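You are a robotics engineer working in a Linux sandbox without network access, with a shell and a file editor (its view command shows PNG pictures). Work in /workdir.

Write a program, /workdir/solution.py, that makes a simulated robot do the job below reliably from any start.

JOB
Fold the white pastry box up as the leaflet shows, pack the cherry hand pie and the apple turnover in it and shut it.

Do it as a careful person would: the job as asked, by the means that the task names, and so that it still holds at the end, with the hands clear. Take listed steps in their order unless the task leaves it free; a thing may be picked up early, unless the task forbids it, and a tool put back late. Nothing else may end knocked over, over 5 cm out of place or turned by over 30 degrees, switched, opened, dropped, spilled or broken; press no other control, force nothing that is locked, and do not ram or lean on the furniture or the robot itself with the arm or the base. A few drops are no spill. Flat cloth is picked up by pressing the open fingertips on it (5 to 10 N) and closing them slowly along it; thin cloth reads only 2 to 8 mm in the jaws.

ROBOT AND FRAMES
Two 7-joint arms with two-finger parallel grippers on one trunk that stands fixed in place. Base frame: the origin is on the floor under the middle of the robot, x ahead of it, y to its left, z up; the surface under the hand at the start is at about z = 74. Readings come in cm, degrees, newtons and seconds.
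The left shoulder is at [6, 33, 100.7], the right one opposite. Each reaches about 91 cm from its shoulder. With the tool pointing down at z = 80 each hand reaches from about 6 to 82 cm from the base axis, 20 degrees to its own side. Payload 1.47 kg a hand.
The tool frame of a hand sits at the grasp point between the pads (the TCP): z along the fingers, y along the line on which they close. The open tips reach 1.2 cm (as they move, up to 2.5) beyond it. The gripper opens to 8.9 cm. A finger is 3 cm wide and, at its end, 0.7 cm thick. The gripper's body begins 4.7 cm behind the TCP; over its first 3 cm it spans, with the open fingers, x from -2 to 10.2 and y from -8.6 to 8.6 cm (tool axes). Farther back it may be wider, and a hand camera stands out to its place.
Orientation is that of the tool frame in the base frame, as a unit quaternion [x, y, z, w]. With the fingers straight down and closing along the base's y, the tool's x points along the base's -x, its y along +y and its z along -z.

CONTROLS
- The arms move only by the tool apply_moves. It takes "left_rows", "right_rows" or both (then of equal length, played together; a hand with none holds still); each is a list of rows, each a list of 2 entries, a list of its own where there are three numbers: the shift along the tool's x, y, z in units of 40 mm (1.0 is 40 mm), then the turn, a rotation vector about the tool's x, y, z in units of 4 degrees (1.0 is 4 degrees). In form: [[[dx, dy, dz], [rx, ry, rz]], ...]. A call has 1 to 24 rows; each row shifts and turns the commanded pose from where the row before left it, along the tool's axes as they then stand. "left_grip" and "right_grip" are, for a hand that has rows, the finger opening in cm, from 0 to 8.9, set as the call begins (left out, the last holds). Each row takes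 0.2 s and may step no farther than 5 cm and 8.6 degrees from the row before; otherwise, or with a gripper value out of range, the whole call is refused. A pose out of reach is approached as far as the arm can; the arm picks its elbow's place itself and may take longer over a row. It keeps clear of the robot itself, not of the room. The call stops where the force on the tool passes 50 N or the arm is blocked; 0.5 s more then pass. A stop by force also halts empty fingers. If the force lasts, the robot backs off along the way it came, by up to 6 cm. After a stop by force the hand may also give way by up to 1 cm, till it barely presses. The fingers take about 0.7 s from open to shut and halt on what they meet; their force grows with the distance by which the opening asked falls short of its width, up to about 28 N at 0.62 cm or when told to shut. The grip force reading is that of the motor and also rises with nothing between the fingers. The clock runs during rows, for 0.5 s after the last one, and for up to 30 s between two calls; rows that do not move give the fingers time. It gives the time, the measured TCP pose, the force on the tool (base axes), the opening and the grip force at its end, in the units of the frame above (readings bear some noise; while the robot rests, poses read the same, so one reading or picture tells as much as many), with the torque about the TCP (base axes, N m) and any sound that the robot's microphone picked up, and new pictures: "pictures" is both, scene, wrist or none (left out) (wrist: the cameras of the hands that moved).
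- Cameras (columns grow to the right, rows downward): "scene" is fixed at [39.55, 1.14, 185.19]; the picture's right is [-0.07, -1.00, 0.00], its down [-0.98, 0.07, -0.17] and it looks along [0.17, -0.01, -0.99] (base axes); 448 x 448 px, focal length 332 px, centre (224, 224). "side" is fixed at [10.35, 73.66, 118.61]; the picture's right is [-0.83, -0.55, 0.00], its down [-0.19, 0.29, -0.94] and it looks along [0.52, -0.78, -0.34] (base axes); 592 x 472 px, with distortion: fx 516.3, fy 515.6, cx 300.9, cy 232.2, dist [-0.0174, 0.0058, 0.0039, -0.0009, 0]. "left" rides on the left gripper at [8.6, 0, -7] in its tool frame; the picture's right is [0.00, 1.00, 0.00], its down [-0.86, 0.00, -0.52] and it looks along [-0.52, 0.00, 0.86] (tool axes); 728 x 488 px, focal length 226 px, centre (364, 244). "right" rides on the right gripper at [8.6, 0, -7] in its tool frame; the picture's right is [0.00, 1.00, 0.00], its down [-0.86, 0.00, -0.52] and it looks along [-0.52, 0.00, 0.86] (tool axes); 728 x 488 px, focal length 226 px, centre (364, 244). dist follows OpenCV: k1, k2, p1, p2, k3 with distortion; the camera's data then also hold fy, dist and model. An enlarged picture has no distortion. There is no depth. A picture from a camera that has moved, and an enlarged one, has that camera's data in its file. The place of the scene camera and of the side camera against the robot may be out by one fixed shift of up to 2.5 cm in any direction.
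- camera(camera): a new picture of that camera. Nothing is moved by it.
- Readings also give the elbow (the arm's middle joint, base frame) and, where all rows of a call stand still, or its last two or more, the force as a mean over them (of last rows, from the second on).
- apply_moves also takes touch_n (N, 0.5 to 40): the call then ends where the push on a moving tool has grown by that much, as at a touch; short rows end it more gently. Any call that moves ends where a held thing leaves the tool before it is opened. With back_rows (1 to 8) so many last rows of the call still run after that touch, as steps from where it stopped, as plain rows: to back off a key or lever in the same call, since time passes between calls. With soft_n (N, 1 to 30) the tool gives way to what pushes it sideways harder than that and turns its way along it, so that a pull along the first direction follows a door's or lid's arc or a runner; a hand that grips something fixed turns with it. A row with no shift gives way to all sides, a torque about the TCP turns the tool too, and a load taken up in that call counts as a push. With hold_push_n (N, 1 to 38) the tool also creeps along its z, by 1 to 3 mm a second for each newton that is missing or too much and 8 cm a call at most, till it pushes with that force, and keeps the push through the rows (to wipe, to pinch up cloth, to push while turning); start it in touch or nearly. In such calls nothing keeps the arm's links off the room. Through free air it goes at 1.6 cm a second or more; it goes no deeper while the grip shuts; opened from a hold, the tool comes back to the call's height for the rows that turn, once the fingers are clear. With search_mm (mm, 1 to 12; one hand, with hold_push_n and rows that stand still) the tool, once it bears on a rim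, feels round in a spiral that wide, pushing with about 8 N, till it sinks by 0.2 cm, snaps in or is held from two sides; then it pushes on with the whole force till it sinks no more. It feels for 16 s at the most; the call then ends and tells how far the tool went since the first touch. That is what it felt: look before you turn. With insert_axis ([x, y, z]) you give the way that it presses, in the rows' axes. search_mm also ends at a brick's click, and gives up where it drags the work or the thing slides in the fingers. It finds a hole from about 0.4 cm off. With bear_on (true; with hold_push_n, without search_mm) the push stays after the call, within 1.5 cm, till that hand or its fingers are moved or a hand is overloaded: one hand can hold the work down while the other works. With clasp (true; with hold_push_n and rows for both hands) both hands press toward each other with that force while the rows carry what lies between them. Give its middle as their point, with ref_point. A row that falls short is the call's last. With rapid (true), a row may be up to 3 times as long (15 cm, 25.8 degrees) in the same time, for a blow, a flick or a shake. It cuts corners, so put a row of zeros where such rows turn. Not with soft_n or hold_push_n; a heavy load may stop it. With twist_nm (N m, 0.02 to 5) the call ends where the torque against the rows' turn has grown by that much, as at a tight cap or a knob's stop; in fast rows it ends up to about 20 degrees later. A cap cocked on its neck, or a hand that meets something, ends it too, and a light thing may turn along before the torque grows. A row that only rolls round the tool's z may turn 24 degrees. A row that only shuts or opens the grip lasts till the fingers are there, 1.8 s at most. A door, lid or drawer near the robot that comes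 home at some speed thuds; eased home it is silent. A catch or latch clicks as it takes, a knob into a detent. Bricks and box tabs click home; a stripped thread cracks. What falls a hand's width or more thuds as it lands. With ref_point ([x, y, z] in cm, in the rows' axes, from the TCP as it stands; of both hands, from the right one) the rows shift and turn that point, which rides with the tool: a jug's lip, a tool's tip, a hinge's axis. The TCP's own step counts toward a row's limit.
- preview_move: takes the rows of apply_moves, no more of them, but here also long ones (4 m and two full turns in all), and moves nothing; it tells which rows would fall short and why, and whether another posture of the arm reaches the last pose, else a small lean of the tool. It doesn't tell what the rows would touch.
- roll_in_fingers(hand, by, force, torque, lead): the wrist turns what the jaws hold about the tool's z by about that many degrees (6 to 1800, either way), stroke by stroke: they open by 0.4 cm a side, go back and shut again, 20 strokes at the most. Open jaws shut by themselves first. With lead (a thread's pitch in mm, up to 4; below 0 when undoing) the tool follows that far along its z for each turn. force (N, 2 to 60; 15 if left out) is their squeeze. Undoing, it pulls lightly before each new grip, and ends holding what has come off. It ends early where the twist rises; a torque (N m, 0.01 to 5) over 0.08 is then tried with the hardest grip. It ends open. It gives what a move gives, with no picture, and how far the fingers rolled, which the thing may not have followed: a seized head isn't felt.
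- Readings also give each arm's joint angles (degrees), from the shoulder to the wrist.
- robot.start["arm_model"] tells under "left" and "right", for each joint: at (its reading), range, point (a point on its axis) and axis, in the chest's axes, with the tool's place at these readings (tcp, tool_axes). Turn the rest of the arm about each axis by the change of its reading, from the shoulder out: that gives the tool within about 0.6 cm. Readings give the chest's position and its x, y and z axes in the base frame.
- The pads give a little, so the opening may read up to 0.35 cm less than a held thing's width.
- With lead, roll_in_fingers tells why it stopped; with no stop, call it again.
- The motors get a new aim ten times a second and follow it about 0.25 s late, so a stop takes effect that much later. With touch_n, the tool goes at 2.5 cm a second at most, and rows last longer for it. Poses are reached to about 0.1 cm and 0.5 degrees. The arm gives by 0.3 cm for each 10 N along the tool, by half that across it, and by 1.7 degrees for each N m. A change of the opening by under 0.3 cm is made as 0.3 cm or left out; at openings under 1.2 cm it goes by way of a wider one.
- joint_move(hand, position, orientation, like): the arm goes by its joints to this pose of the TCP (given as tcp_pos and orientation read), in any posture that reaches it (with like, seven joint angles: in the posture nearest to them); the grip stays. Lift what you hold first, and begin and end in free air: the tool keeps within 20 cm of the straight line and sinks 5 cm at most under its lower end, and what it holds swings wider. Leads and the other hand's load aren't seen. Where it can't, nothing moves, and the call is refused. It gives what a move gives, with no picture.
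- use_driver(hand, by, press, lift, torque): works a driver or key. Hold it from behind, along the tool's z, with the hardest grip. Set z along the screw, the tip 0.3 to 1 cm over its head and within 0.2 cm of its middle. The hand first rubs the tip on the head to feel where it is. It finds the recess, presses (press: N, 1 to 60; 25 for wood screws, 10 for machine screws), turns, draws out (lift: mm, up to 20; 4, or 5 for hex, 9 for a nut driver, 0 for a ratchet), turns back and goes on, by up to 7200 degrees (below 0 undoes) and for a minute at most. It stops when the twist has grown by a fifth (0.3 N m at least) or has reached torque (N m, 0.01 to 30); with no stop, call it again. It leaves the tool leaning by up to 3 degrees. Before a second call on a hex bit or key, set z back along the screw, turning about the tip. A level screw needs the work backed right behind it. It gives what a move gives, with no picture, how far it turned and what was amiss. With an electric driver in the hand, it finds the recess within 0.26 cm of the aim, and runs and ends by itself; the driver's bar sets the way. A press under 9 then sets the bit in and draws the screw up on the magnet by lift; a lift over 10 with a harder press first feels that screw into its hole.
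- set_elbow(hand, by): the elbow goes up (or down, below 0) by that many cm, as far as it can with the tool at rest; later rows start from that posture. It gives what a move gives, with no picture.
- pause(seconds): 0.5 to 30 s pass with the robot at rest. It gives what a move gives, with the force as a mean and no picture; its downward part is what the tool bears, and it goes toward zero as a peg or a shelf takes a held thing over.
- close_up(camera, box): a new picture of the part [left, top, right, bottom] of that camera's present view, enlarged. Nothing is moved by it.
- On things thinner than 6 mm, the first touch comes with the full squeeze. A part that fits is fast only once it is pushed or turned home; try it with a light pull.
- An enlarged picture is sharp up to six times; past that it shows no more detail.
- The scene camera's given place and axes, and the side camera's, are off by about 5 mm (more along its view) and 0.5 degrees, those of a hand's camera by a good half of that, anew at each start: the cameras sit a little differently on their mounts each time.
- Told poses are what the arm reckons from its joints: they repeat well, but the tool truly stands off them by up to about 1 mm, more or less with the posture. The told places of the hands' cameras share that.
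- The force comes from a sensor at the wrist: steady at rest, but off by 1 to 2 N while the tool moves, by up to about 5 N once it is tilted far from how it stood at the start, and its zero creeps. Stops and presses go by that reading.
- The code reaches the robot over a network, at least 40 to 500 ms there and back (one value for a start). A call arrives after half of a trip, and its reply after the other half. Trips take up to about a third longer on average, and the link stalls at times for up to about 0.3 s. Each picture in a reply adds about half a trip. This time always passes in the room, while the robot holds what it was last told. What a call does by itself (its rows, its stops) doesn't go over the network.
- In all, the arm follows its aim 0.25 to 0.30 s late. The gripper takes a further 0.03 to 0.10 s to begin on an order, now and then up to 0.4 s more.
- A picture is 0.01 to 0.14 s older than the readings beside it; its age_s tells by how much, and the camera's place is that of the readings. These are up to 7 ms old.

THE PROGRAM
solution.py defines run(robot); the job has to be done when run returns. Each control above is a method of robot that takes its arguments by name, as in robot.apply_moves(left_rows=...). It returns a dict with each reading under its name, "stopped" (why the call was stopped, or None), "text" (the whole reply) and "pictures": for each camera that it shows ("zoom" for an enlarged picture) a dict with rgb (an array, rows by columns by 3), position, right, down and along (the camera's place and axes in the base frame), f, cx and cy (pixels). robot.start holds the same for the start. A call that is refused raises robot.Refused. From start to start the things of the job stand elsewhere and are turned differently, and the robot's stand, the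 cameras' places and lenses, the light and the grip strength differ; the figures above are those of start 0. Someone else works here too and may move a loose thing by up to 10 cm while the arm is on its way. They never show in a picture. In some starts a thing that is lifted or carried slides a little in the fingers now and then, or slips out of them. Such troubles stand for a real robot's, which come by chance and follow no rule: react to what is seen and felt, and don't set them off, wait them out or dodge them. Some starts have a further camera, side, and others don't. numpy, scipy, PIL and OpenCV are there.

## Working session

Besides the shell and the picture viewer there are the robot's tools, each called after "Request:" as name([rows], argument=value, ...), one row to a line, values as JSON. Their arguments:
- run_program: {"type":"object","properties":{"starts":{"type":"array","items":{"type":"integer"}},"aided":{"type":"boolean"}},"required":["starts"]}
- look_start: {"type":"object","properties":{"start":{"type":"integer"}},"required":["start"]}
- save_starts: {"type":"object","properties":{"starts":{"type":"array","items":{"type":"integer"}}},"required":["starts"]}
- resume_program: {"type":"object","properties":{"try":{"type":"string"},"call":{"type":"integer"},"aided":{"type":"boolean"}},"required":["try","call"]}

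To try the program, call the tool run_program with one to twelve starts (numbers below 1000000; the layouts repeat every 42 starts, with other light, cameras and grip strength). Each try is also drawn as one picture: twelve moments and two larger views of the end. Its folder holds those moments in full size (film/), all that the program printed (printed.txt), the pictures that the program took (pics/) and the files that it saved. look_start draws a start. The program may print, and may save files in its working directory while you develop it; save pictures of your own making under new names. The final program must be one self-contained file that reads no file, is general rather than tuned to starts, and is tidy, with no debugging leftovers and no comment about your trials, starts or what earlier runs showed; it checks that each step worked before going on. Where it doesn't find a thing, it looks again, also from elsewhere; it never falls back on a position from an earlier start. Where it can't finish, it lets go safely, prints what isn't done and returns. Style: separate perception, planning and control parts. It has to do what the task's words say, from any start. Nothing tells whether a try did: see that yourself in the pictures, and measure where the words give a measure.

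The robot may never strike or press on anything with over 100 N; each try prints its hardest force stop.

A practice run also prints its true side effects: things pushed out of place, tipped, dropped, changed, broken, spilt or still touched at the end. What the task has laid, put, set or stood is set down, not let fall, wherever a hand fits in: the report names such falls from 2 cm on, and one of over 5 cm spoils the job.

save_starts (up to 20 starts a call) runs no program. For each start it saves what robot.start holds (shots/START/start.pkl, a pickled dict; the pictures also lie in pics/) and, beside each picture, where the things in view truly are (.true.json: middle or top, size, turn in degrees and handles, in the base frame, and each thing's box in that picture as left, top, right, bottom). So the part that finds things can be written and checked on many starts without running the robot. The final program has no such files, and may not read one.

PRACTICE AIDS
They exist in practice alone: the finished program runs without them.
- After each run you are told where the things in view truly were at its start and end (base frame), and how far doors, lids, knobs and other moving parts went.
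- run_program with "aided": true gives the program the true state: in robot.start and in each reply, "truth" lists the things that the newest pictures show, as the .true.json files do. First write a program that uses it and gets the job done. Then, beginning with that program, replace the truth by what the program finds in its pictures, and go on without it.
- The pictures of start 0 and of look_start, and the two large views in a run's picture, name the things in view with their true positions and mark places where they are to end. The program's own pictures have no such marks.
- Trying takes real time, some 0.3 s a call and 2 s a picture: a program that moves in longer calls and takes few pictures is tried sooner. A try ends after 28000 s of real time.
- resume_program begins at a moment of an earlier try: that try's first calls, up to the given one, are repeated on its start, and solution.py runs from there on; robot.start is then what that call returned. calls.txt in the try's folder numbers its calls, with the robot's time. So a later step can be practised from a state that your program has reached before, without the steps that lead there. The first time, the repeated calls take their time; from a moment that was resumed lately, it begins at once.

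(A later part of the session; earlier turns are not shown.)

```bash
cd /workdir; sed -n 1,340p src/e_job.py
```

```text
# ======================================================================
# The job
# ======================================================================


class Job:
    """The steps of the job.  The front hand works at the front wall, the rear hand at the lid."""

    def __init__(self, robot):
        self.body = Body(robot)
        self.eyes = Eyes(self.body)
        self.table = TABLE_HEIGHT
        self.box = self.edge = self.stations = self.station = self.front = self.rear = self.holder = None
        self.pastries, self.packed = {}, {}
        self.free, self.loose = set(CREASES), set()
        self.steps = [
            ("finding the blank and the pastries", self.survey),
            ("laying the blank at the table's edge", lambda: self.place(self.stations.tray, DRAGGED)),
            ("folding the sides up", self.fold_sides),
            ("turning the ears in", self.fold_ears),
            ("raising the front wall", self.raise_front_wall),
            ("locking the inner wall", self.lock_inner_wall),
            ("raising the back wall", self.raise_back_wall),
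            ("folding the lid's wings and flap", self.fold_lid),
            ("standing the lid up", self.stand_lid),
            (f"packing the {PIE}", lambda: self.pack(PIE)),
            (f"packing the {TURNOVER}", lambda: self.pack(TURNOVER)),
            ("shutting the box", self.shut)]

    # ----- means that many steps share -----

    def angle(self, crease):
        return self.box.angles[crease]

    def expect(self, angles):
        """Note where some creases should stand now; the next look measures them afresh."""
        self.box.angles.update(angles)
        self.loose.update(angles)

    def other(self, arm):
        return self.rear if arm is self.front else self.front

    def lid_stands(self):
        return self.angle("back wall") > 30.0 and self.angle("lid") < 80.0

    def withdraw(self, *arms):
        """Take some hands to where they look at the box."""
        height = 33.0 if self.lid_stands() else 25.0
        if self.holder in arms:
            self.holder = None
        self.body.withdraw({arm: look_pose(arm, self.box, -21.0 if arm is self.front else 20.0, height) for arm in arms},
                           self.table + height - 8.0)

    def overlook(self, y):
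        """Take both hands to where they see the whole table."""
        self.holder = None
        self.body.withdraw({arm: survey_pose(arm, y) for arm in self.body.arms}, self.table + 33.0)

    def look(self, *arms):
        """Measure the box from above with some hands, by default with those that do not hold it."""
        arms = arms or [arm for arm in self.body.arms if arm is not self.holder]
        box = self.measure(arms)
        if box is None and len(arms) < 2:
            box = self.measure(self.body.arms)
        if box is None:
            self.overlook(SURVEY_PLACES[0])
            found = self.eyes.search(self.box, self.free, self.eyes.overview())
            if found is None:
                raise Trouble("the box is not to be seen")
            self.box = found
            box = self.measure(self.body.arms) or found
        self.box, self.loose = box, set()

    def measure(self, arms):
        self.withdraw(*arms)
        return self.eyes.measure(self.box, self.loose, self.free, [self.eyes.view(arm.name) for arm in arms])

    def hold(self, arm):
        """Pin the base to the table with one hand, and measure the box with the other."""
        if self.holder is not arm:
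            end = FRONT if arm is self.front else BACK
            self.press(arm, pose_at(self.box.at(0.0, 4.0 * end), aim(leaning(end * self.box.v, 22.0), end * self.box.v)))

    def press(self, arm, pose, force=20.0):
        """Press on the card with one hand, and measure the box with the other."""
        other = self.other(arm)
        if self.holder is other:
            self.withdraw(other)
        self.holder = None
        arm.travel(shifted(pose, 1.1 * UP), self.table + 15.0, grip=0.0)
        arm.bear(force)
        self.holder, spot = arm, self.box.local(pose[0] + TIP * pose[1][:, 2])
        self.look()
        if self.holder is not arm or np.linalg.norm(level(self.box.local(arm.tip) - spot)) > 2.5:
            raise Trouble("the box moved away under the hand")

    def back_off(self):
        """Part the fingers and lift the hands, the upper one first."""
        self.holder = None
        for arm in sorted(self.body.arms, key=lambda arm: -arm.tip[2]):
            goal = arm.raised(arm.pose, min(arm.pose[0][2] + 16.0, self.table + 33.0))
            arm.stay(3, grip=float(np.clip(arm.gap + 1.2, 3.0, 8.9)))
            try:
                arm.move(goal, 2.0)
            except Trouble:
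                arm.straighten(arm.within_reach((goal[0], aim(-UP, AHEAD))))

    def repeat(self, action, done, failure, tries=3):
        """Do something till the box shows that it has worked."""
        for attempt in range(tries):
            if done():
                return
            try:
                action(attempt)
            except Trouble as trouble:
                print(f"Trying again, as {trouble}.")
                self.back_off()
                self.loose.update(self.free)
                self.look(*self.body.arms)
        if not done():
            raise Trouble(failure)

    def work(self, action, done, failure, slack=ROUGHLY, tries=3):
        """Repeat an action for which the box has to lie at its station."""
        def in_place(attempt):
            self.place(self.station, slack)
            action(attempt)

        self.repeat(in_place, done, failure, tries)

    # ----- moving the box -----

    def lies_at(self, station, slack):
        return all(np.less(self.box.offset(station), slack))

    def place(self, station, slack):
        """Slide the box to a station unless it lies near enough, with the pastries out of its way."""
        self.station = station
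        if self.lies_at(station, slack):
            return
        locked = not self.free & TRAY
        slide, near, areas = (self.carry, CARRIED, lid_areas) if locked else (self.drag, DRAGGED, work_areas)
        self.clear(areas(self.box, self.stations))
        self.look()
        self.repeat(lambda _: slide(station), lambda: self.lies_at(station, near), "the box does not slide", 5)

    def clear(self, areas):
        """Move the pastries out of some areas.  Far ones are drawn in too, before the lid rises into the arms' way."""
        self.overlook(SURVEY_PLACES[0])
        self.pastries.update(self.eyes.pastries(self.eyes.overview(), self.pastries, self.table))
        for name in [name for name in self.pastries if name not in self.packed]:
            if self.station is self.stations.lid:
                self.fetch(name, ARM_REACH + 1.0)
            for _ in range(3):
                if clearance(self.pastries[name].outline, areas) > 1.5:
                    break
                self.park(name, areas)

    def drag(self, station):
        """Slide the blank with both hands pressed on it."""
        blank = self.box
        spots = drag_spots(blank, station, self.front, self.rear, self.edge)

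        def poses(box, height):
            return {arm: pose_at(box.at(*spot, height), aim(-UP, box.u)) for arm, spot in spots.items()}

        self.body.move({arm: arm.route(pose, self.table + 12.0) for arm, pose in poses(blank, 7.0).items()})
        self.body.approach(poses(blank, 0.6))
        self.body.move({arm: [arm.pose] for arm in spots}, settle=3, hold_push_n=15.0)
        way = [poses(blank.towards(station, share), 0.0) for share in np.linspace(0.2, 1.0, 5)]
        self.body.move({arm: [(level(stop[arm][0]) + arm.pose[0][2] * UP, stop[arm][1]) for stop in way]
                        for arm in spots}, 1.0, hold_push_n=15.0)
        self.box = blank.towards(station)
        self.look()

    def carry(self, station):
        """Slide the box by its locked front wall."""
        box = self.box
        arm = self.front if self.front.reach(tray_grip(box)[0]) < ARM_REACH else self.rear
        aside = self.other(arm)
        self.body.withdraw({aside: survey_pose(aside, 38.0)}, self.table + 33.0)
        arm.travel(tray_grip(box), self.table + 12.0, grip=4.0)
        arm.stay(grip=0.0)
        arm.move(tray_grip(station), 1.5)
        arm.stay(grip=3.0)
        arm.shift(6.0 * UP)
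        self.box = box.towards(station)
        self.look()

    # ----- getting ready -----

    def survey(self):
        """Find the blank, the pastries and the table's edge."""
        for y in SURVEY_PLACES:
            self.overlook(y)
            views = self.eyes.overview()
            self.box = self.box or self.eyes.search(Box(self.table * UP, 90.0), (), views)
            self.pastries = self.eyes.pastries(views, self.pastries, self.table)
            if self.box and len(self.pastries) == 2:
                break
        else:
            raise Trouble("they are not all to be seen")
        self.front, self.rear = self.body.arms[::-self.box.sense]
        self.feel_table()
        self.stations = plan_stations(self.edge, self.table, self.box.sense)
        self.calibrate()

    def feel_table(self):
        """Touch the table's near edge and its top, away from the blank."""
        areas = blank_areas(self.box)
        y = max((-2.0, 2.0, -10.0, 10.0, -18.0, 18.0),
                key=lambda y: min(8.0, clearance([(x, y, 0.0) for x in range(22, 42, 4)], areas)))
        arm, axes = self.body.right if y > 0 else self.body.left, aim(-UP, AHEAD)
        aside = self.other(arm)
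        self.body.move({arm: arm.route(pose_at([22.0, y, self.table + 2.0], axes), self.table + 15.0),
                        aside: aside.route(survey_pose(aside, 35.0), self.table + 15.0)})
        if arm.shift(-3.0 * UP, SLOW, touch_n=3.0) or not arm.shift(28.0 * AHEAD, SLOW, touch_n=3.0):
            raise Trouble("the table's edge is not to be felt")
        arm.shift(-0.6 * AHEAD, SLOW)
        arm.shift(1.2 * AHEAD, 0.1, touch_n=2.0)
        self.edge = arm.tip[0] + BLADE_HALF_WIDTH
        arm.move([shifted(arm.pose, shift) for shift in (-AHEAD, 2.0 * UP - AHEAD, 2.0 * UP + 2.5 * AHEAD)], STEADY)
        if not arm.shift(-2.0 * UP, 0.1, touch_n=2.0):
            raise Trouble("the table's top is not to be felt")
        if abs(arm.tip[2] - self.table) > 0.25:
            self.table = self.box.origin[2] = arm.tip[2]
        self.body.table_corner = (self.edge, self.table)

    def calibrate(self):
        """Look at the flat blank from several sides, to learn how the hands' cameras sit."""
        for _ in range(3):
            views = []
            for spin, height in ((70.0, 14.0), (-70.0, 14.0), (0.0, 24.0)):
                self.body.move({arm: arm.route(study_pose(arm, self.box.at(0.0, v, height), spin), self.table + 14.0)
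                                for arm, v in ((self.front, -12.0), (self.rear, 26.0))})
                views += [self.eyes.view(arm.name) for arm in self.body.arms]
            blank = self.eyes.calibrate(self.box, views)
            if blank:
                self.box = blank
                return
            self.look()
        print("The views of the blank do not agree; the cameras are taken as told.")

    # ----- the tray -----

    def fold_sides(self):
        def crease_far_side(attempt):
            """Lift the rest of the blank against the far side, which then stands off the table."""
            self.press(self.front, pose_at(self.box.at(12.3, -5.0), aim(leaning(-self.box.v, 15.0), self.box.u)), 15.0)
            box, top = self.box, 55.0 + 10.0 * attempt
            self.rear.travel(shifted(blank_lift_pose(box, 0.0), -1.7 * box.u), self.table + 10.0)
            self.rear.move([blank_lift_pose(box, angle) for angle in sweep(0.0, top, 2.0)], 1.0, settle=2)
            self.rear.move([blank_lift_pose(box, angle) for angle in sweep(top, 0.0, 3.5)], 1.5)
            self.rear.shift(-2.0 * box.u)
            self.expect({SIDE[FAR]: 19.0})
            self.look(*self.body.arms)

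        def fold(side, attempt):
            arm = self.front if side == FAR else self.rear
            self.hold(self.other(arm))
            box, start = self.box, min(self.angle(SIDE[side]), 70.0)
            arm.travel(shifted(side_pose(box, side, start), 1.5 * side * box.u), self.table + 10.0)
            arm.move([side_pose(box, side, angle) for angle in sweep(start, 172.0, 6.0)], 1.0, settle=8 + 15 * attempt)
            arm.move([side_pose(box, side, angle) for angle in sweep(172.0, 76.0, 10.0)], 1.5)
            self.expect({SIDE[side]: 88.0, EAR[side, FRONT]: -34.0, EAR[side, BACK]: -34.0})
            self.look()

        self.work(crease_far_side, lambda: self.angle(SIDE[FAR]) > 12.0, "the far side stays flat", AT_THE_EDGE)
        for side, slack in ((FAR, ROUGHLY), (NEAR, AT_THE_EDGE)):
            self.work(lambda attempt: fold(side, attempt), lambda: self.angle(SIDE[side]) > 78.0,
                      f"the {SIDE[side]} does not stay up", slack)

    def fold_ear(self, side, end, top, rest, dwell):
        """Sweep an ear in past its place; it springs back to about `rest`."""
        arm = self.front if end == FRONT else self.rear
        self.hold(self.other(arm))
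        box, start = self.box, self.angle(EAR[side, end]) - 30.0
        arm.travel(ear_pose(box, side, end, start), self.table + 10.0)
        arm.move([ear_pose(box, side, end, angle) for angle in sweep(start, top, 10.0)], STEADY, settle=dwell)
        arm.move([ear_pose(box, side, end, angle) for angle in sweep(top, rest - 12.0, 12.0)], 1.5)
        self.expect({EAR[side, end]: rest, SIDE[side]: self.angle(SIDE[side])})
        self.look()

    def fold_ears(self):
        for end in (BACK, FRONT):
            for side in (NEAR, FAR):
                self.work(lambda attempt: self.fold_ear(side, end, 152.0, 79.0, 2 + 10 * attempt),
                          lambda: self.angle(EAR[side, end]) > 65.0, f"the {EAR[side, end]} does not stay in")

    def raise_front_wall(self):
        def crease(attempt):
            """Tip the tray up against the front wall, which then stands off the table."""
            self.press(self.front, pose_at(self.box.at(0.0, -13.0), aim(leaning(-self.box.v, 15.0), self.box.u)), 15.0)
            box, top = self.box, 42.0 + 8.0 * attempt
            grip, upward = side_grip(box)

            def tipped(first, last):
                return [swung(grip, box.at(0.0, -HALF_V, CARD / 2), np.cross(box.v, UP), angle)
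                        for angle in sweep(first, last, 4.0)]

            self.rear.move(self.rear.route(shifted(grip, 5.0 * upward), self.table + 12.0), grip=4.0)
            self.rear.approach(grip)
            self.rear.stay(grip=0.0)
            self.rear.move(tipped(0.0, top), STEADY, settle=3)
            self.rear.move(tipped(top, 12.0), 1.5)
            self.holder = None
            self.front.shift(box.along(0.0, -4.0, 9.0))
            self.rear.move(tipped(12.0, 0.0), 1.5)
            self.rear.stay(grip=3.0)
            self.rear.shift(7.0 * upward)
            self.expect({"front wall": 14.0, SIDE[NEAR]: self.angle(SIDE[NEAR])})
            self.look()

        def lift(attempt):
            self.hold(self.rear)
            box, start = self.box, self.angle("front wall")
            self.front.travel(shifted(front_wall_pose(box, start), -2.0 * box.v), self.table + 14.0)
            self.front.move([front_wall_pose(box, angle) for angle in sweep(start, 90.0, 5.0)], STEADY,
                            settle=2 + 10 * attempt)
            self.front.shift(box.along(0.0, -9.0, 2.0), 2.0)
            self.expect({"front wall": 41.0})
            self.look()

        self.work(crease, lambda: self.angle("front wall") > 8.0, "the front wall stays flat")
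        self.work(lift, lambda: self.angle("front wall") > 33.0, "the front wall does not stay up")

    def lock_inner_wall(self):
        def bend(attempt):
            """Pinch the inner wall and turn it against the front wall."""
            self.hold(self.rear)
            box, arm = self.box, self.front
            front, start = self.angle("front wall") + 3.0, self.angle("rim") + self.angle("inner wall")

            def turning(first, last, count):
                return [inner_wall_grip(box, *angles) for angles in np.linspace(first, last, count)]

            arm.move(arm.route(inner_wall_grip(box, front, start, 11.0), self.table + 16.0), grip=4.5)
            arm.move(inner_wall_grip(box, front, start), 1.5)
            arm.stay(grip=0.0)
            arm.move(turning((front, start), (23.0, 89.0), 14), 1.0, settle=10 + 10 * attempt)
```

```bash
cd /workdir; sed -n 340,665p src/e_job.py
```

```text
            arm.move(turning((front, start), (23.0, 89.0), 14), 1.0, settle=10 + 10 * attempt)
            arm.move(turning((23.0, 89.0), (40.0, 45.0), 6), 1.0)
            arm.stay(grip=4.0)
            arm.move(inner_wall_grip(box, 40.0, 45.0, 10.0), 2.0)
            self.expect({"front wall": 41.0, "rim": 0.0, "inner wall": 40.0})
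            self.look(*self.body.arms)

        def square(side):
            """Push a side upright, so that its ear does not stand in the inner wall's way."""
            self.front.travel(upright_pose(self.box, side, 2.5), self.table + 14.0)
            self.front.move(upright_pose(self.box, side, -0.25), SLOW, settle=8)
            self.front.move(upright_pose(self.box, side, 1.5), STEADY)
            self.expect({SIDE[side]: 89.0, EAR[side, FRONT]: 87.0})

        def roll(_):
            """Roll the inner wall over the ears with one hand and press its tabs home with the other."""
            self.hold(self.rear)
            for side in (NEAR, FAR):
                square(side)
            self.look()
            box, arm, self.body.clicks = self.box, self.front, 0
            arm.travel(jaw_pose(box, 1, -17.0, 7.2, 4.4, 28.0), self.table + 16.0, grip=4.4)
            over = ((-10.0, 7.6, 30.0), (-7.5, 7.0, 35.0), (-5.7, 6.7, 33.0), (-5.3, 5.0, 22.0),
                    (-5.1, 4.0, 15.0), (-5.0, 3.0, 10.0), (-5.0, 2.3, 5.0))
            if arm.move([jaw_pose(box, 1, v, w, 4.4, tilt) for v, w, tilt in over], SLOW, touch_n=16.0):
                raise Trouble("the inner wall catches on the ears")
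            for gap, v, w in ((3.2, -9.4, 1.8), (2.2, -9.4, 1.6), (1.3, -9.3, 1.5), (0.75, -9.15, 1.5)):
                arm.move(jaw_pose(box, -1, v, w, gap), 0.5, grip=gap, settle=2)
            press_tabs(box)
            arm.stay(2, grip=3.0)
            arm.shift(8.0 * UP)
            self.box.angles.update(dict.fromkeys(TRAY, 90.0))
            self.expect({"front wall": 90.0, "rim": 90.0, "inner wall": 90.0})
            self.look()

        def press_tabs(box):
            """Press on the rim while the jaws shut, to bring the tabs over their slots, and part, to let them in."""
            self.holder, pusher = None, rim_press_pose(box)
            aside = shifted(pusher, box.along(-3.0, 10.0, 5.0))
            self.rear.move(self.rear.route(aside, self.table + 14.0))
            self.rear.move([shifted(pusher, 2.0 * UP), pusher], 2.5)
            self.rear.shift(-1.8 * UP, 0.15, touch_n=3.0)
            for _ in range(12):
                self.rear.shift(-0.3 * UP, 0.15, settle=1)
                for gap in (0.0, 0.95):
                    if not clicked() and self.rear.force[2] > 14.0:
                        self.front.stay(4, grip=gap)
                if clicked() or self.rear.force[2] > 36.0:
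                    break
            self.rear.move([shifted(pusher, UP), aside], 2.0)

        def clicked():
            return self.body.clicks >= 2

        self.work(bend, lambda: self.angle("rim") + self.angle("inner wall") > 28.0, "the inner wall stays straight")
        self.work(roll, lambda: clicked() and self.angle("front wall") > 82.0, "the tabs do not click home")
        self.box.angles.update(dict.fromkeys(TRAY, 90.0))
        self.free -= TRAY

    # ----- the lid -----

    def raise_back_wall(self):
        def lift(attempt):
            self.hold(self.front)
            box, arm, start = self.box, self.rear, max(0.0, self.angle("back wall") - 4.0)
            arm.travel(shifted(lid_lift_pose(box, start), box.along(-1.0, 2.8)), self.table + 8.0 + 0.4 * start)
            arm.move([lid_lift_pose(box, slope) for slope in sweep(start, 92.0, 3.5)], STEADY, settle=15 + 20 * attempt)
            arm.move([lid_lift_pose(box, slope) for slope in sweep(92.0, 35.0, 6.0)], 1.5)
            arm.shift(box.along(-3.0, 5.0))
            self.expect({"back wall": 27.0})
            self.look()

        for side in (NEAR, FAR):
            self.work(lambda attempt: self.fold_ear(side, BACK, 168.0, 94.0, 10 + 15 * attempt),
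                      lambda: self.angle(EAR[side, BACK]) > 86.0, f"the {EAR[side, BACK]} does not stay in")
        self.station = self.stations.lid
        self.work(lift, lambda: self.angle("back wall") > 17.0, "the back wall falls flat again", CARRIED)

    def turn_panel(self, crease, grip, top, rest):
        """Pinch a panel of the raised lid and turn it about its crease; it springs back to about `rest`."""
        self.hold(self.front)
        box, arm, start = self.box, self.rear, self.angle(crease)
        first = grip(box, start)
        arm.move(arm.route(shifted(first, -7.0 * first[1][:, 2]), self.table + 18.0), grip=5.0)
        arm.move(first, 1.5)
        arm.stay(grip=0.0)
        arm.move([grip(box, angle) for angle in sweep(start, top, 7.0)], 1.0, settle=5)
        arm.move([grip(box, angle) for angle in sweep(top, rest, 8.0)], 1.0)
        arm.stay(2, grip=3.5)
        arm.shift(-6.0 * arm.pose[1][:, 2], 2.0)
        self.expect({crease: rest})
        self.look()

    def fold_lid(self):
        def limp_wings():
            return [side for side in (NEAR, FAR) if self.angle(WING[side]) < 88.0]

        def fold_wings(attempt):
            """Lay the lid flat on the table with one hand and sweep its wings over with the other."""
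            box, arm, slope = self.box, self.rear, lid_slope(self.box)
            arm.move(arm.route(look_pose(arm, box, 30.0, 18.0), self.table + 18.0))
            self.holder = None
            self.front.move(self.front.route(lid_press_pose(box, slope + 15.0), self.table + 16.0))
            self.front.move([lid_press_pose(box, angle) for angle in sweep(slope + 15.0, 3.0, 6.0)], SLOW)
            self.front.bear(15.0)
            for side in limp_wings():
                start = max(0.0, self.angle(WING[side]) - 10.0)
                arm.travel(shifted(wing_pose(box, side, start), 2.0 * side * box.u), self.table + 12.0)
                arm.move([wing_pose(box, side, angle) for angle in sweep(start, 172.0, 6.0)], 1.0, settle=8 + 20 * attempt)
                arm.move([wing_pose(box, side, angle) for angle in sweep(172.0, 70.0, 10.0)], 1.5)
                self.expect({WING[side]: 95.0})
            arm.shift(box.along(0.0, 2.0, 15.0))
            self.front.move([lid_press_pose(box, angle) for angle in sweep(8.0, 40.0, 8.0)], STEADY)
            self.expect({"back wall": 0.8 * self.angle("back wall")})
            self.look()

        self.work(lambda attempt: self.turn_panel(WING[FAR], wing_grip, 85.0, 44.0),
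                  lambda: self.angle(WING[FAR]) > 28.0, "the far wing stays flat")
        self.work(lambda attempt: self.turn_panel("flap", flap_grip, 110.0 + 10.0 * attempt, 60.0),
                  lambda: self.angle("flap") > 48.0, "the flap does not stay up")
        self.work(fold_wings, lambda: not limp_wings(), "the wings do not stay up", DRAGGED)

    def steady_tray(self):
        """Set the front hand against the front wall, so that the tray does not slide when the lid is pushed."""
        stop = backstop_pose(self.box, FRONT)
        self.front.travel(shifted(stop, -1.5 * self.box.v), self.table + 14.0)
        self.front.move(stop, SLOW)

    def stand_lid(self):
        def crease(attempt):
            """Push the lid over the tray and let it come back."""
            box, arm, slope = self.box, self.rear, min(lid_slope(self.box), 42.0) - 2.0
            self.steady_tray()
            arm.travel(shifted(lid_end_pose(box, slope), 5.0 * box.v), self.table + max(22.0, 0.6 * lid_slope(box)))
            over = [(back, 3.0, 14.6, 40.0) for back in sweep(50.0, 90.0, 4.0)]
            over += [(90.0, lid, 12.0, np.interp(lid, [0.0, 60.0], [40.0, 20.0])) for lid in sweep(3.0, 70.0, 3.0)]
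            arm.move([lid_end_pose(box, angle) for angle in sweep(slope, 45.0, 4.0)]
                     + [lid_face_pose(box, *place) for place in over], 1.2, settle=2)
            arm.stay(5 + 9 * attempt)
            arm.move([lid_face_pose(box, *place) for place in np.linspace(over[-1], (40.0, 30.0, 12.0, 40.0), 10)], 1.5)
            arm.shift(4.0 * box.v)
            self.front.shift(-1.5 * box.v)
            self.expect({"back wall": 46.0, "lid": 37.0})
            self.look()

        self.station = self.stations.packing
        self.work(crease, lambda: self.angle("back wall") + self.angle("lid") > 62.0, "the lid does not stay up", CARRIED)

    # ----- the pastries -----

    def hand_for(self, name):
        return min(self.body.arms, key=lambda arm: arm.reach(self.pastries[name].centre))

    def spot(self, name, arm):
        """Look for a pastry from where a hand is, and then from elsewhere.  Gives all pastries that show with it."""
        found = self.eyes.pastries([self.eyes.view(arm.name)], self.pastries, self.table, self.pastries[name].centre)
        for y in SURVEY_PLACES:
            if name in found:
                break
            self.overlook(y)
            found = self.eyes.pastries(self.eyes.overview(), self.pastries, self.table)
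        if name not in found:
            raise Trouble(f"the {name} is not to be seen")
        return found

    def stays_put(self, name, arm, distance):
        """Look for a pastry from over it.  Returns whether it still lies there, with the hand at the ready."""
        before, (position, _) = self.pastries[name], arm.pose
        self.pastries[name] = self.spot(name, arm)[name]
        return max(map(np.linalg.norm, (self.pastries[name].centre - before.centre, arm.pose[0] - position))) < distance

    def hover(self, arm, pose, grip):
        """Bring a hand to a pose over the table.  From high up it goes by its joints, to arrive with the elbow up."""
        if arm.tip[2] > self.table + 30.0:
            arm.straighten(arm.raised(pose, self.table + 33.0))
        by_lid = self.lid_stands() and np.linalg.norm(level(pose[0] - self.box.at(0.0, 5.0))) < 22.0
        arm.move(arm.route(pose, self.table + (33.0 if by_lid else 12.0)), grip=grip)

    def fetch(self, name, reach):
        """Rake a pastry in till it lies within some reach of a shoulder."""
        def too_far():
            return self.hand_for(name).reach(self.pastries[name].centre) > reach

        if not too_far():
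            return
        for _ in range(7):
            arm = self.hand_for(name)
            self.hover(arm, peer_pose(arm, self.pastries[name].centre), 3.0)
            if self.stays_put(name, arm, 3.0):
                if not too_far():
                    return
                self.rake(arm, name)
        raise Trouble(f"the {name} cannot be drawn into reach")

    def pick(self, name, twist):
        """Take a pastry up gently.  Returns the hand that holds it."""
        for _ in range(6):
            self.fetch(name, ARM_REACH + 2.0)
            arm = self.hand_for(name)
            self.hover(arm, shifted(pastry_grip(arm, self.pastries[name], twist(arm)), 10.0 * UP), 7.2)
            if not self.stays_put(name, arm, 2.5):
                continue
            grip = pastry_grip(arm, self.pastries[name], arm.twist(*arm.pose))
            arm.move(arm.glide(arm.pose, shifted(grip, 7.0 * UP)), 2.5)
            if not arm.move(grip, SLOW, touch_n=2.5) and arm.close_gently(6.1, 9):
                return arm
            arm.stay(grip=7.2)
            arm.shift(10.0 * UP)
        raise Trouble(f"the {name} cannot be taken up")

    def rake(self, arm, name):
        pastry = self.pastries[name]
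        start, end = rake_path(arm, pastry)
        arm.move(arm.route(shifted(start, 2.5 * UP), self.table + 6.0))
        if not arm.move(start, SLOW, touch_n=2.5):
            arm.move(end, 1.0)
            self.pastries[name] = pastry._replace(centre=pastry.centre + 0.85 * (end[0] - start[0]))
            arm.shift(1.5 * unit(start[0] - end[0]) + 0.5 * UP, 2.0)
        arm.shift(4.0 * UP)

    def set_down(self, arm, name, legs, floor):
        """Carry the held pastry and lay it down; if something lies under it there, take it back to where it was."""
        start, passed = arm.pose, []
        try:
            for leg in legs:
                arm.move(leg, 2.0, loaded=True)
                passed += leg
                arm.raise_elbow()
        except Trouble as trouble:
            print(f"The {name} was not carried all the way, as {trouble}.")
        if arm.squeeze > 0.8 and not arm.lower(start[0][2] + floor):
            arm.move([arm.raised(arm.pose, start[0][2] + 7.0), *reversed(passed)], 2.0)
            arm.lower(start[0][2])
        arm.stay(2, grip=arm.gap + 1.0)
        self.pastries[name] = Pastry(name, level(arm.pose[0]) + self.table * UP, arm.pose[1][:, 0])
        arm.move(arm.raised(arm.pose, start[0][2] + 11.0), 2.5)
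        found = self.spot(name, arm)
        self.pastries.update(found)
        return found

    def park(self, name, areas):
        arm = self.pick(name, lambda hand: 0.0)
        spot = parking_spot(arm, self.pastries[name], areas + blank_areas(self.box), self.edge)
        direction = pastry_grip(arm, spot, arm.twist(*arm.pose))[1][:, 0]
        self.set_down(arm, name, carry_legs(arm, [arm.pose[0], spot.centre], [], direction), 0.05)

    def pack(self, name):
        def put_in(_):
            box = self.box
            from_behind = box.local(self.pastries[name].centre)[1] > 0.0
            half = next((-np.sign(u) for u in self.packed.values()), 1 if from_behind else -1)
            slot = box.at(SLOT_U * half, SLOT_V)
            self.overlook(38.0)
            arm = self.pick(name, lambda hand: hand.twist(slot, aim(-UP, -box.v)))
            found = self.set_down(arm, name, carry_legs(arm, *way_into(box, arm.pose[0], slot), -box.v), CARD + 0.05)
            self.look(*self.body.arms)
            if lies_inside(self.box, found[name]):
                for other, pastry in found.items():
                    self.packed.pop(other, None)
                    if lies_inside(self.box, pastry):
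                        self.packed[other] = self.box.local(pastry.centre)[0]

        self.work(put_in, lambda: name in self.packed, f"the {name} is not in the box", tries=4)

    # ----- shutting -----

    def is_shut(self):
        return self.angle("back wall") > 80.0 and self.angle("lid") > 85.0

    def lower_lid(self):
        """Push the back wall upright first, so that the wings pass the ears, and then the lid over the tray."""
        box, back, lid = self.box, self.angle("back wall"), self.angle("lid")
        tilt = max(22.0, 102.0 - back - lid)
        way = [*np.linspace((back, lid, 2.0, tilt), (90.0, max(lid, 48.0), 2.0, 22.0), 10),
               (90.0, max(lid, 60.0), 3.5, 20.0), (90.0, 66.0, 6.0, 20.0), (90.0, 66.0, 12.0, 20.0)]
        path = [lid_face_pose(box, *place, camera=-1) for place in way]
        self.steady_tray()
        self.rear.travel(shifted(path[0], 3.5 * box.v), self.table + 33.0)
        if self.rear.move(path, 0.8, settle=2, touch_n=25.0):
            raise Trouble("the wings catch on the tray")

    def shut(self):
        def tuck(_):
            self.look(*self.body.arms)
            self.stand_lid()
            self.place(self.station, ROUGHLY)
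            box = self.box
            self.lower_lid()
            self.front.shift(box.along(0.0, -4.0, 10.0))
            self.front.move(tuck_pose(box, 62.0, 40.0))
            self.front.move([tuck_pose(box, 66.0, flap) for flap in sweep(50.0, 72.0, 4.0)], SLOW)
            stop = backstop_pose(box, BACK)
            self.rear.move([shifted(self.rear.pose, box.along(0.0, 4.0, 4.0)), shifted(stop, box.along(0.0, 2.0, 8.0)),
                            shifted(stop, 2.0 * box.v)])
            self.rear.move(stop, 0.5)
            way = ((66.0, 90.0), (68.0, 104.0), (76.0, 104.0), (81.0, 100.0), (81.0, 88.0))
            self.front.move([tuck_pose(box, lid, flap) for lid, flap in way], 0.3, settle=1)
            self.front.shift(box.along(0.0, -2.0, 0.2), 0.5)
            self.rear.shift(box.along(0.0, 6.0, 8.0))
            self.front.shift(box.along(0.0, -3.0, 9.0))
            self.front.move([pose_at(box.at(0.0, -6.0, height), aim(-UP, -box.v)) for height in (14.0, 10.0)])
            self.front.move(pose_at(box.at(0.0, -6.0, 5.3), aim(-UP, -box.v)), 0.3, touch_n=8.0)
            self.expect({"back wall": 88.0, "lid": 92.0, "flap": 87.0})
            self.look()

        for name in self.pastries:
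            self.pack(name)
        self.repeat(tuck, self.is_shut, "the lid does not stay shut")

    def let_go(self):
        try:
            self.back_off()
        except Trouble as trouble:
            print(f"The hands are not clear, as {trouble}.")


def run(robot):
    job = Job(robot)
    for index, (_, step) in enumerate(job.steps):
        try:
            step()
        except Trouble as trouble:
            job.let_go()
            print(f"Stopped, as {trouble}. Not done: {'; '.join(name for name, _ in job.steps[index:])}.")
            return
    print("The box is folded, packed and shut.")
```

```bash
cd /workdir; cat src/c1_model.py
```

```text
# ======================================================================
# Perception
# ======================================================================

Panel = namedtuple("Panel", "parent hinge outward outline")
Marks = namedtuple("Marks", "panel point along inward crease")
Edges = namedtuple("Edges", "mark point along pixel normal skyline")

EAR_OUTLINES = {FRONT: [(9.3, EAR_V), (14.42, EAR_V), (14.42, 12.8), (13.45, 14.71), (9.3, 14.71)],
                BACK: [(9.3, EAR_V), (14.39, EAR_V), (14.39, 12.65), (13.35, 14.58), (9.3, 14.58)]}
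WING_OUTLINE = [(0.0, 0.4), (1.0, 0.68), (1.7, 1.08), (2.78, 2.22), (3.7, 3.62), (4.7, 5.56), (4.7, 14.84), (0.0, 16.72)]
TAB_LENGTH = 0.19
MARK_SPACING = 0.45
MOUNT_DOUBT = np.full(6, 0.3)
WORK_MIDDLE = (54.0, 0.0)
NARROW, WIDE = (3.0, 3.0, 6.0), (13.0, 13.0, 30.0)

# Ways in which the chains of panels at the front and at the back tend to stand.
POSTURES = {("front wall", "rim", "inner wall"): [(0, 0, 0), (14, 0, 0), (41, 0, 0), (41, 0, 40), (52, 35, 76), (90, 90, 90)],
            ("back wall", "lid"): [(2, -2), (25, -2), (45, 36), (60, 55), (88, 70), (88, 92)]}


def mirrored(half):
    """A whole outline from its half with u > 0."""
    return [*half, *((-u, v) for u, v in reversed(half))]


def cut_blank():
    """The panels as they lie in the flat blank, each after the one that it hangs on."""
    panels = {}

    def add(name, parent, outward, hinge, outline):
        outline = np.array([(u, v, 0.0) for u, v in outline])
        if np.cross(outline[1] - outline[0], outline[2] - outline[1])[2] < 0.0:
            outline = outline[::-1]
        outward = np.array([*outward, 0.0])
        panels[name] = Panel(parent, hinge * outward, outward, outline)

    top, rim, inner = HALF_U + SIDE_HEIGHT, HALF_V + WALL_HEIGHT, HALF_V + WALL_HEIGHT + RIM
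    add("base", None, (0, 0), 0.0, mirrored([(HALF_U, -HALF_V), (HALF_U, HALF_V)]))
    for side in (NEAR, FAR):
        add(SIDE[side], "base", (side, 0), HALF_U,
            [(side * u, v) for u, v in ((HALF_U, -EAR_V), (top, -EAR_V), (top, EAR_V), (HALF_U, EAR_V))])
        for end in (FRONT, BACK):
            add(EAR[side, end], SIDE[side], (0, end), EAR_V, [(side * u, end * v) for u, v in EAR_OUTLINES[end]])
    add("front wall", "base", (0, -1), HALF_V, mirrored([(HALF_U, -HALF_V), (HALF_U, -rim)]))
    add("rim", "front wall", (0, -1), rim, mirrored([(8.95, -rim), (8.95, -inner)]))
    add("inner wall", "rim", (0, -1), inner, mirrored([(8.9, -inner), (8.65, 0.03 - inner - INNER_HEIGHT)]))
    add("back wall", "base", (0, 1), HALF_V, mirrored([(HALF_U, HALF_V), (HALF_U, LID_V)]))
    add("lid", "back wall", (0, 1), LID_V, mirrored([(LID_HALF_U, LID_V), (LID_HALF_U, FLAP_V)]))
    add("flap", "lid", (0, 1), FLAP_V, mirrored([(8.3, FLAP_V), (7.15, FLAP_V + FLAP_HEIGHT)]))
    for side in (NEAR, FAR):
        add(WING[side], "lid", (side, 0), LID_HALF_U,
            [(side * (LID_HALF_U + depth), LID_V + distance) for depth, distance in WING_OUTLINE])
    return [panels[name] for name in ("base", *CREASES)]


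PANELS = cut_blank()
PARENTS = [None, *(("base", *CREASES).index(panel.parent) for panel in PANELS[1:])]


def mark_edges():
    """Points along the panels' edges, each with the panel whose crease it lies on (0 for a cut edge)."""
    marks = []
    for index, panel in enumerate(PANELS):
        hinged = [other for other in range(1, len(PANELS)) if index in (other, PARENTS[other])]
        for start, end in zip(panel.outline, np.roll(panel.outline, -1, axis=0)):
            along, count = unit(end - start), int(np.linalg.norm(end - start) / MARK_SPACING)
            crease = [other for other in hinged
                      if np.allclose((np.array([start, end]) - PANELS[other].hinge) @ PANELS[other].outward, 0.0)]
            marks += [(index, start + (step + 0.5) / count * (end - start), along, np.cross(UP, along), sum(crease))
                      for step in range(count)]
    marks = Marks(*map(np.array, zip(*marks)))
    u, v, _ = marks.point.T
    marks.point[(v < -20.0) & (np.abs(np.abs(u) - 5.05) < 1.75), 1] -= TAB_LENGTH
    return marks


def lineage():
    """For each panel, the creases that move it."""
    moves = np.zeros((len(PANELS), len(PANELS)), bool)
    for index in range(1, len(PANELS)):
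        moves[index] = moves[PARENTS[index]]
        moves[index, index] = True
    return moves[:, 1:]


MARKS = mark_edges()
MOVED_BY = lineage()


class Card:
    """The panels of a box, placed in the room."""

    def __init__(self, box):
        self.box = box
        self.folds = np.array([0.0, *(box.angles[crease] for crease in CREASES)])
        axes, origins = [box.axes], [box.at(0.0, 0.0, CARD / 2)]
        for panel, parent, angle in zip(PANELS[1:], PARENTS[1:], self.folds[1:]):
            fold = turn(np.cross(panel.outward, UP), angle)
            axes.append(axes[parent] @ fold)
            origins.append(origins[parent] + axes[parent] @ (panel.hinge - fold @ panel.hinge))
        self.axes, self.origins = np.array(axes), np.array(origins)

    def place(self, index, points):
        return self.origins[index] + points @ self.axes[index].T

    def hides(self, eye, points):
        """Which of some points lie behind a panel."""
        hidden = np.zeros(len(points), bool)
        for panel, axes, origin in zip(PANELS, self.axes, self.origins):
            start, ends = (eye - origin) @ axes, (points - origin) @ axes
            behind = np.flatnonzero(ends[:, 2] * np.sign(start[2]) < -0.02)
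            hits = start + (ends[behind] - start) * (start[2] / (start[2] - ends[behind, 2]))[:, None]
            inward = np.cross(UP, np.roll(panel.outline, -1, axis=0) - panel.outline)
            hidden[behind] |= (hits @ inward.T > (panel.outline * inward).sum(axis=1)).all(axis=1)
        return hidden

    def cover(self, view):
        """The pixels that the card covers."""
        mask = np.zeros(view.hidden.shape, np.uint8)
        for index, panel in enumerate(PANELS):
            pixels, depth = view.project(self.place(index, panel.outline))
            if depth.min() > 1.0:
                cv2.fillConvexPoly(mask, np.round(16.0 * pixels).astype(np.int32), 1, shift=4)
        return mask

    def edges(self, view):
        """The marks that show in a view; those on the skyline have no card beyond them."""
        axes = self.axes[MARKS.panel]
        point, along, inward = (np.einsum("nij,nj->ni", axes, flat) for flat in MARKS[1:4])
        point = point + self.origins[MARKS.panel]
        fold = self.folds[MARKS.crease]
        face = np.sign(((view.eye - point) * axes[:, :, 2]).sum(axis=1))
        mitre = np.tan(np.radians(np.clip(fold, -100.0, 100.0)) / 2)
        point = point + CARD / 2 * face[:, None] * (axes[:, :, 2] + mitre[:, None] * inward)
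        pixel, depth = view.project(point)
        tangent = view.project(point + 0.05 * along)[0] - pixel
        normal = tangent[:, ::-1] * (1.0, -1.0) / (np.linalg.norm(tangent, axis=1, keepdims=True) + 1e-9)
        normal *= np.sign(((pixel - view.project(point + 0.05 * inward)[0]) * normal).sum(axis=1, keepdims=True))
        cover = self.cover(view)
        shown = ((depth > 3.0) & ~view.lookup(view.hidden, pixel, True) & ~self.hides(view.eye, point)
                 & ((MARKS.crease == 0) | (np.abs(fold) > 25.0)) & (view.lookup(cover, pixel - 2.5 * normal, 0) > 0))
        skyline = view.lookup(cover, pixel + 3.0 * normal, 0) == 0
        return Edges(np.flatnonzero(shown), *(column[shown] for column in (point, along, pixel, normal, skyline)))

    def motions(self, edges):
        """How the marks move with the box's x, y and heading and with each crease, per cm or degree."""
        points = edges.point
        motions = np.zeros((len(points), 3 + len(CREASES), 3))
        motions[:, 0, 0] = motions[:, 1, 1] = 1.0
        motions[:, 2] = np.radians(np.cross(UP, points - self.box.origin))
        for index, panel in enumerate(PANELS[1:], 1):
            axis = self.box.sense * self.axes[index] @ np.cross(panel.outward, UP)
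            motions[:, 2 + index] = np.radians(np.cross(axis, points - self.place(index, panel.hinge)))
        motions[:, 3:] *= MOVED_BY[MARKS.panel[edges.mark], :, None]
        return motions


class View:
    """A picture with its camera.  `mount` is how that camera sits off its told place (cm and degrees)."""

    def __init__(self, camera, picture, robot_parts, mount):
        self.camera, self.f = camera, picture["f"]
        self.middle = np.array([picture["cx"], picture["cy"]]) - 0.5
        self.told = (np.array(picture["position"], float),
                     Rotation.from_matrix(np.array([picture[key] for key in ("right", "down", "along")]).T).as_matrix())
        self.remount(mount)
        self.rgb = cv2.GaussianBlur(picture["rgb"].astype(np.float32), (0, 0), 0.6)
        rows, columns = np.indices(self.rgb.shape[:2])
        rays = np.dstack([(np.dstack([columns, rows]) - self.middle) / self.f, np.ones(rows.shape)]) @ self.axes.T
        rays /= np.linalg.norm(rays, axis=2, keepdims=True)
        self.hidden = np.zeros(rows.shape, bool)
        for centre, radius in robot_parts:
            distance = np.linalg.norm(centre - self.eye)
            if distance > 1.3 * radius:
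                self.hidden |= rays @ (centre - self.eye) > np.sqrt(distance ** 2 - radius ** 2)
        ground = self.eye + rays * ((TABLE_HEIGHT - self.eye[2]) / np.minimum(rays[..., 2:], -0.01))
        on_table = (np.abs(ground[..., :2] - WORK_MIDDLE) < (22.0, 52.0)).all(axis=2) & ~self.hidden
        red, blue = self.rgb[..., 0], self.rgb[..., 2]
        self.wood = on_table & (blue < 0.6 * red) & (red > 70.0)
        if self.wood.sum() < 500:
            self.wood = ~self.hidden
        wood = np.percentile((blue / (red + 1.0))[self.wood], 35.0)
        # The blue that is left when the wood's share is taken off: high on card, and nil on wood in any light.
        self.white = blue - wood * red
        self.bright = red + 25.0
        self.shade = np.log(self.rgb.mean(axis=2) + 10.0)

    def remount(self, mount):
        position, axes = self.told
        self.eye = position + axes @ mount[:3]
        self.axes = axes @ Rotation.from_rotvec(np.radians(mount[3:])).as_matrix()

    def project(self, points):
        local = (points - self.eye) @ self.axes
        return self.middle + self.f * local[..., :2] / np.maximum(local[..., 2:], 0.1), local[..., 2]

    @staticmethod
    def lookup(image, pixels, outside):
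        index = np.round(pixels).astype(int)
        within = np.clip(index, 0, np.array(image.shape[::-1]) - 1)
        return np.where((within == index).all(axis=-1), image[within[..., 1], within[..., 0]], outside)

    def card_map(self, blur):
        """From -1 on wood to 1 on card, and 0 where the robot is in the way."""
        card = np.clip((self.white / self.bright - 0.17) / 0.08, -1.0, 1.0)
        return cv2.GaussianBlur(np.where(self.hidden, 0.0, card).astype(np.float32), (0, 0), blur)

    def crust_map(self):
        """From 0 on wood and card to 1 on pastry, which has less green and blue than wood of the same redness."""
        red, green, blue = np.moveaxis(self.rgb, 2, 0)
        lacks = (0.0016 * red - (blue + 4.0) / (red + 1.0), 0.0011 * red - (green + 4.0) / (red + 1.0))
        no_blue, no_green = (lack - np.median(lack[self.wood]) for lack in lacks)
        crust = np.minimum(np.minimum((no_blue - 0.045) / 0.06, (no_green + 0.02) / 0.04), (red - 40.0) / 25.0)
        return np.clip(np.minimum(crust, (green / (red + 1.0) - 0.22) / 0.1), 0.0, 1.0).astype(np.float32)

    def match(self, edges, radius):
        """Search across each edge for its like in the picture.  Gives the offsets and strengths of the finds."""
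        offsets = np.arange(-radius - 2.5, radius + 2.6, 0.5)
        across = (edges.pixel[:, None] + offsets[:, None] * edges.normal[:, None]).astype(np.float32)
        beside = (edges.normal[:, None, ::-1] * (1.0, -1.0)).astype(np.float32)
        white, bright, shade = (sum(cv2.remap(image, across + step * beside, None, cv2.INTER_LINEAR,
                                              borderMode=cv2.BORDER_REPLICATE) for step in (-1, 0, 1)) / 3.0
                                for image in (self.white, self.bright, self.shade))

        def at(profile, offset):
            first = 5 + int(2 * offset)
            return profile[:, first:first + len(offsets) - 10]

        pale = white / bright
        on_card = np.clip((at(pale, -2.5) - 0.05) / 0.08, 0.0, 1.0)
        off_card = np.clip((0.42 - at(pale, 2.5)) / 0.15, 0.0, 1.0)
        outer = (at(white, -1.0) - at(white, 1.0)) / at(bright, -2.0) / 0.22 * on_card * off_card
        inner = np.abs(at(shade, -1.0) - at(shade, 1.0)) / 0.22 * on_card
        response = np.where(edges.skyline[:, None], np.maximum(outer, 0.5 * np.minimum(inner, 1.0) * off_card), inner)
        offsets, rows = offsets[5:-5], np.arange(len(response))
        peaks = response >= ndimage.maximum_filter1d(response, 3, axis=1)
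        best = np.argmax(np.clip(response, 0.0, 1.0) * peaks * (1.0 - 0.5 * (offsets / radius) ** 2), axis=1)
        before, peak, after = (response[rows, np.clip(best + step, 0, len(offsets) - 1)] for step in (-1, 0, 1))
        fine = np.clip(0.25 * (after - before) / (2 * peak - before - after + 1e-6), -0.25, 0.25)
        strength = np.clip(peak, 0.0, 1.0) * (np.abs(offsets[best]) < radius)
        return offsets[best] + fine, np.where(at(pale, -2.5).max(axis=1) < 0.05, -1.0, strength)


def state_of(box):
    return np.array([*box.origin[:2], box.heading, *(box.angles[crease] for crease in CREASES)])


def box_from(state, table):
    return Box((*state[:2], table), state[2], dict(zip(CREASES, state[3:])))


def judge(box, views):
    """How well the pictures bear a box out: the sum of the evidence, and the share of its skyline that is found."""
    card, evidence, found = Card(box), 0.0, []
    for view in views:
        edges = card.edges(view)
        if len(edges.mark):
            offset, strength = view.match(edges, 3.0)
            support = np.where(strength < 0.0, -0.7, strength * (1.0 - (offset / 3.0) ** 2))
            evidence += np.where(edges.skyline, support - 0.35, 0.6 * (support - 0.2)).sum()
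            found += list(support[edges.skyline] > 0.3)
    return evidence, np.sum(found) / max(len(found), 50)


def refine(box, prior, doubt, views, radii, mounts=None):
    """Pull the model's edges onto those in the pictures, keeping near a prior state as far as `doubt` says.

    If `mounts` are given, they are fitted too.
    """
    cameras = list(mounts or ())
    state = np.concatenate([state_of(box), *(mounts[camera] for camera in cameras)])
    stiffness = np.concatenate([doubt, *[MOUNT_DOUBT] * len(cameras)]) ** -2.0
    prior = np.concatenate([prior, np.zeros(6 * len(cameras))])
    size = len(doubt)
    for radius in radii:
        card, rows, offsets, weights = Card(box), [], [], []
        for view in views:
            edges = card.edges(view)
            if not len(edges.mark):
                continue
            offset, strength = view.match(edges, radius)
            rays = edges.point - view.eye
            depth = rays @ view.axes[:, 2]
            slant = ((edges.pixel - view.middle) * edges.normal).sum(axis=1)
            pull = np.c_[view.f * edges.normal, -slant] @ view.axes.T / depth[:, None]
            row = np.zeros((len(pull), len(state)))
            row[:, :size] = np.einsum("nkj,nj->nk", card.motions(edges), pull)
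            if view.camera in cameras:
                first = size + 6 * cameras.index(view.camera)
                row[:, first:first + 6] = -np.c_[pull @ view.axes, np.radians(np.cross(rays, pull)) @ view.axes]
            rows.append(row)
            offsets.append(offset)
            weights.append(np.clip(strength - 0.25, 0.0, None) * np.where(edges.skyline, 1.0, 0.35))
        if not rows:
            break
        rows, offsets, weights = map(np.concatenate, (rows, offsets, weights))
        away, step = prior - state, np.zeros(len(state))
        away[2] = wrap(away[2])
        for scale in radius * np.array([1.0, 0.5, 0.3, 0.3]):
            robust = weights / (1.0 + ((offsets - rows @ step) / scale) ** 2) ** 2 / max(1.0, radius / 3.0) ** 2
            step = np.linalg.solve(rows.T @ (robust[:, None] * rows) + np.diag(stiffness),
                                   rows.T @ (robust * offsets) + stiffness * away)
        state = state + step
        box = box_from(state[:size], box.origin[2])
        for index, camera in enumerate(cameras):
            mounts[camera] = state[size + 6 * index:size + 6 * index + 6]
        for view in views:
            if view.camera in cameras:
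                view.remount(mounts[view.camera])
    return box


def scan(box, views, spans, steps):
    """Slide and turn a box over a grid (x, y, heading) to where it best covers card and leaves wood free."""
    grid = np.stack(np.meshgrid(*(np.arange(-(span // step), span // step + 1) * step
                                  for span, step in zip(spans[:2], steps[:2]))), axis=-1).reshape(-1, 1, 2)
    spins = np.arange(-(spans[2] // steps[2]), spans[2] // steps[2] + 1) * steps[2]
    card, scores = Card(box), np.zeros((len(spins), len(grid)))
    for view in views:
        points, signs = probes(card, view, 0.8 * steps[0])
        card_map = view.card_map(0.3 * steps[0] * view.f / np.linalg.norm(box.origin - view.eye))
        for index, spin in enumerate(spins):
            turned = box.origin + (points - box.origin) @ turn(UP, spin).T
            pixels, _ = view.project(turned + np.pad(grid, ((0, 0), (0, 0), (0, 1))))
            scores[index] += view.lookup(card_map, pixels, 0.0) @ signs
    spin, place = np.unravel_index(scores.argmax(), scores.shape)
    return Box(box.origin + (*grid[place, 0], 0.0), box.heading + spins[spin], box.angles)


def probes(card, view, margin):
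    """Points a little inside (+1) and outside (-1) of the card's skyline as a camera would see it."""
    marks = slice(None, None, 4)
    axes = card.axes[MARKS.panel[marks]]
    point, inward = (np.einsum("nij,nj->ni", axes, flat[marks]) for flat in (MARKS.point, MARKS.inward))
    point = point + card.origins[MARKS.panel[marks]]
    inside, outside = point + margin * inward, point - margin * inward
    clear = ~card.hides(view.eye, view.eye + 3.0 * (outside - view.eye))
    return np.concatenate([inside[clear], outside[clear]]), np.repeat([1.0, -1.0], clear.sum())


def seek_angle(box, crease, expected, views):
    """The box with one crease at the angle that the pictures bear out best."""
    lever = {"back wall": 24.0, "lid": 18.0, "front wall": 11.0}.get(crease, 6.0)
    low = -80.0 if crease in EAR.values() else -3.0
    boxes = [box] + [box.folded({crease: angle}) for angle in np.arange(low, 112.0, 28.0 / lever)]
    return max(boxes, key=lambda trial: judge(trial, views)[0] - 0.1 * min(abs(trial.angles[crease] - expected), 40.0))


def fit_box(expected, loose, views, spans=NARROW):
    """The box near an expected one that the pictures bear out best.  The `loose` creases may stand at any angle."""
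    doubt = np.array([3.0, 3.0, 6.0, *(15.0 if crease in loose else 2.0 for crease in CREASES)])
    prior = state_of(expected)
    box = scan(expected, views, spans, (1.0, 1.0, 3.0))
    prior[:3] = state_of(box)[:3]
    box = refine(box, prior, doubt, views, (8.0, 6.0, 4.0))
    for chain, postures in POSTURES.items():
        if set(chain) <= set(loose):
            starts = [box.folded(dict(zip(chain, posture))) for posture in postures]
            rivals = [refine(start, state_of(start), doubt, views, (8.0, 6.0, 4.0)) for start in starts]
            box = max([box, *rivals], key=lambda trial: judge(trial, views)[0] + 5.0 * (trial is box))
            for crease in chain:
                prior[3 + CREASES.index(crease)] = box.angles[crease]
    for index, crease in enumerate(CREASES):
        if crease in loose and crease != "rim":
            box = seek_angle(box, crease, prior[3 + index], views)
            box = refine(box, prior, doubt, views, (4.0,))
    return refine(box, prior, doubt, views, (4.0, 3.0, 3.0, 2.0))
```

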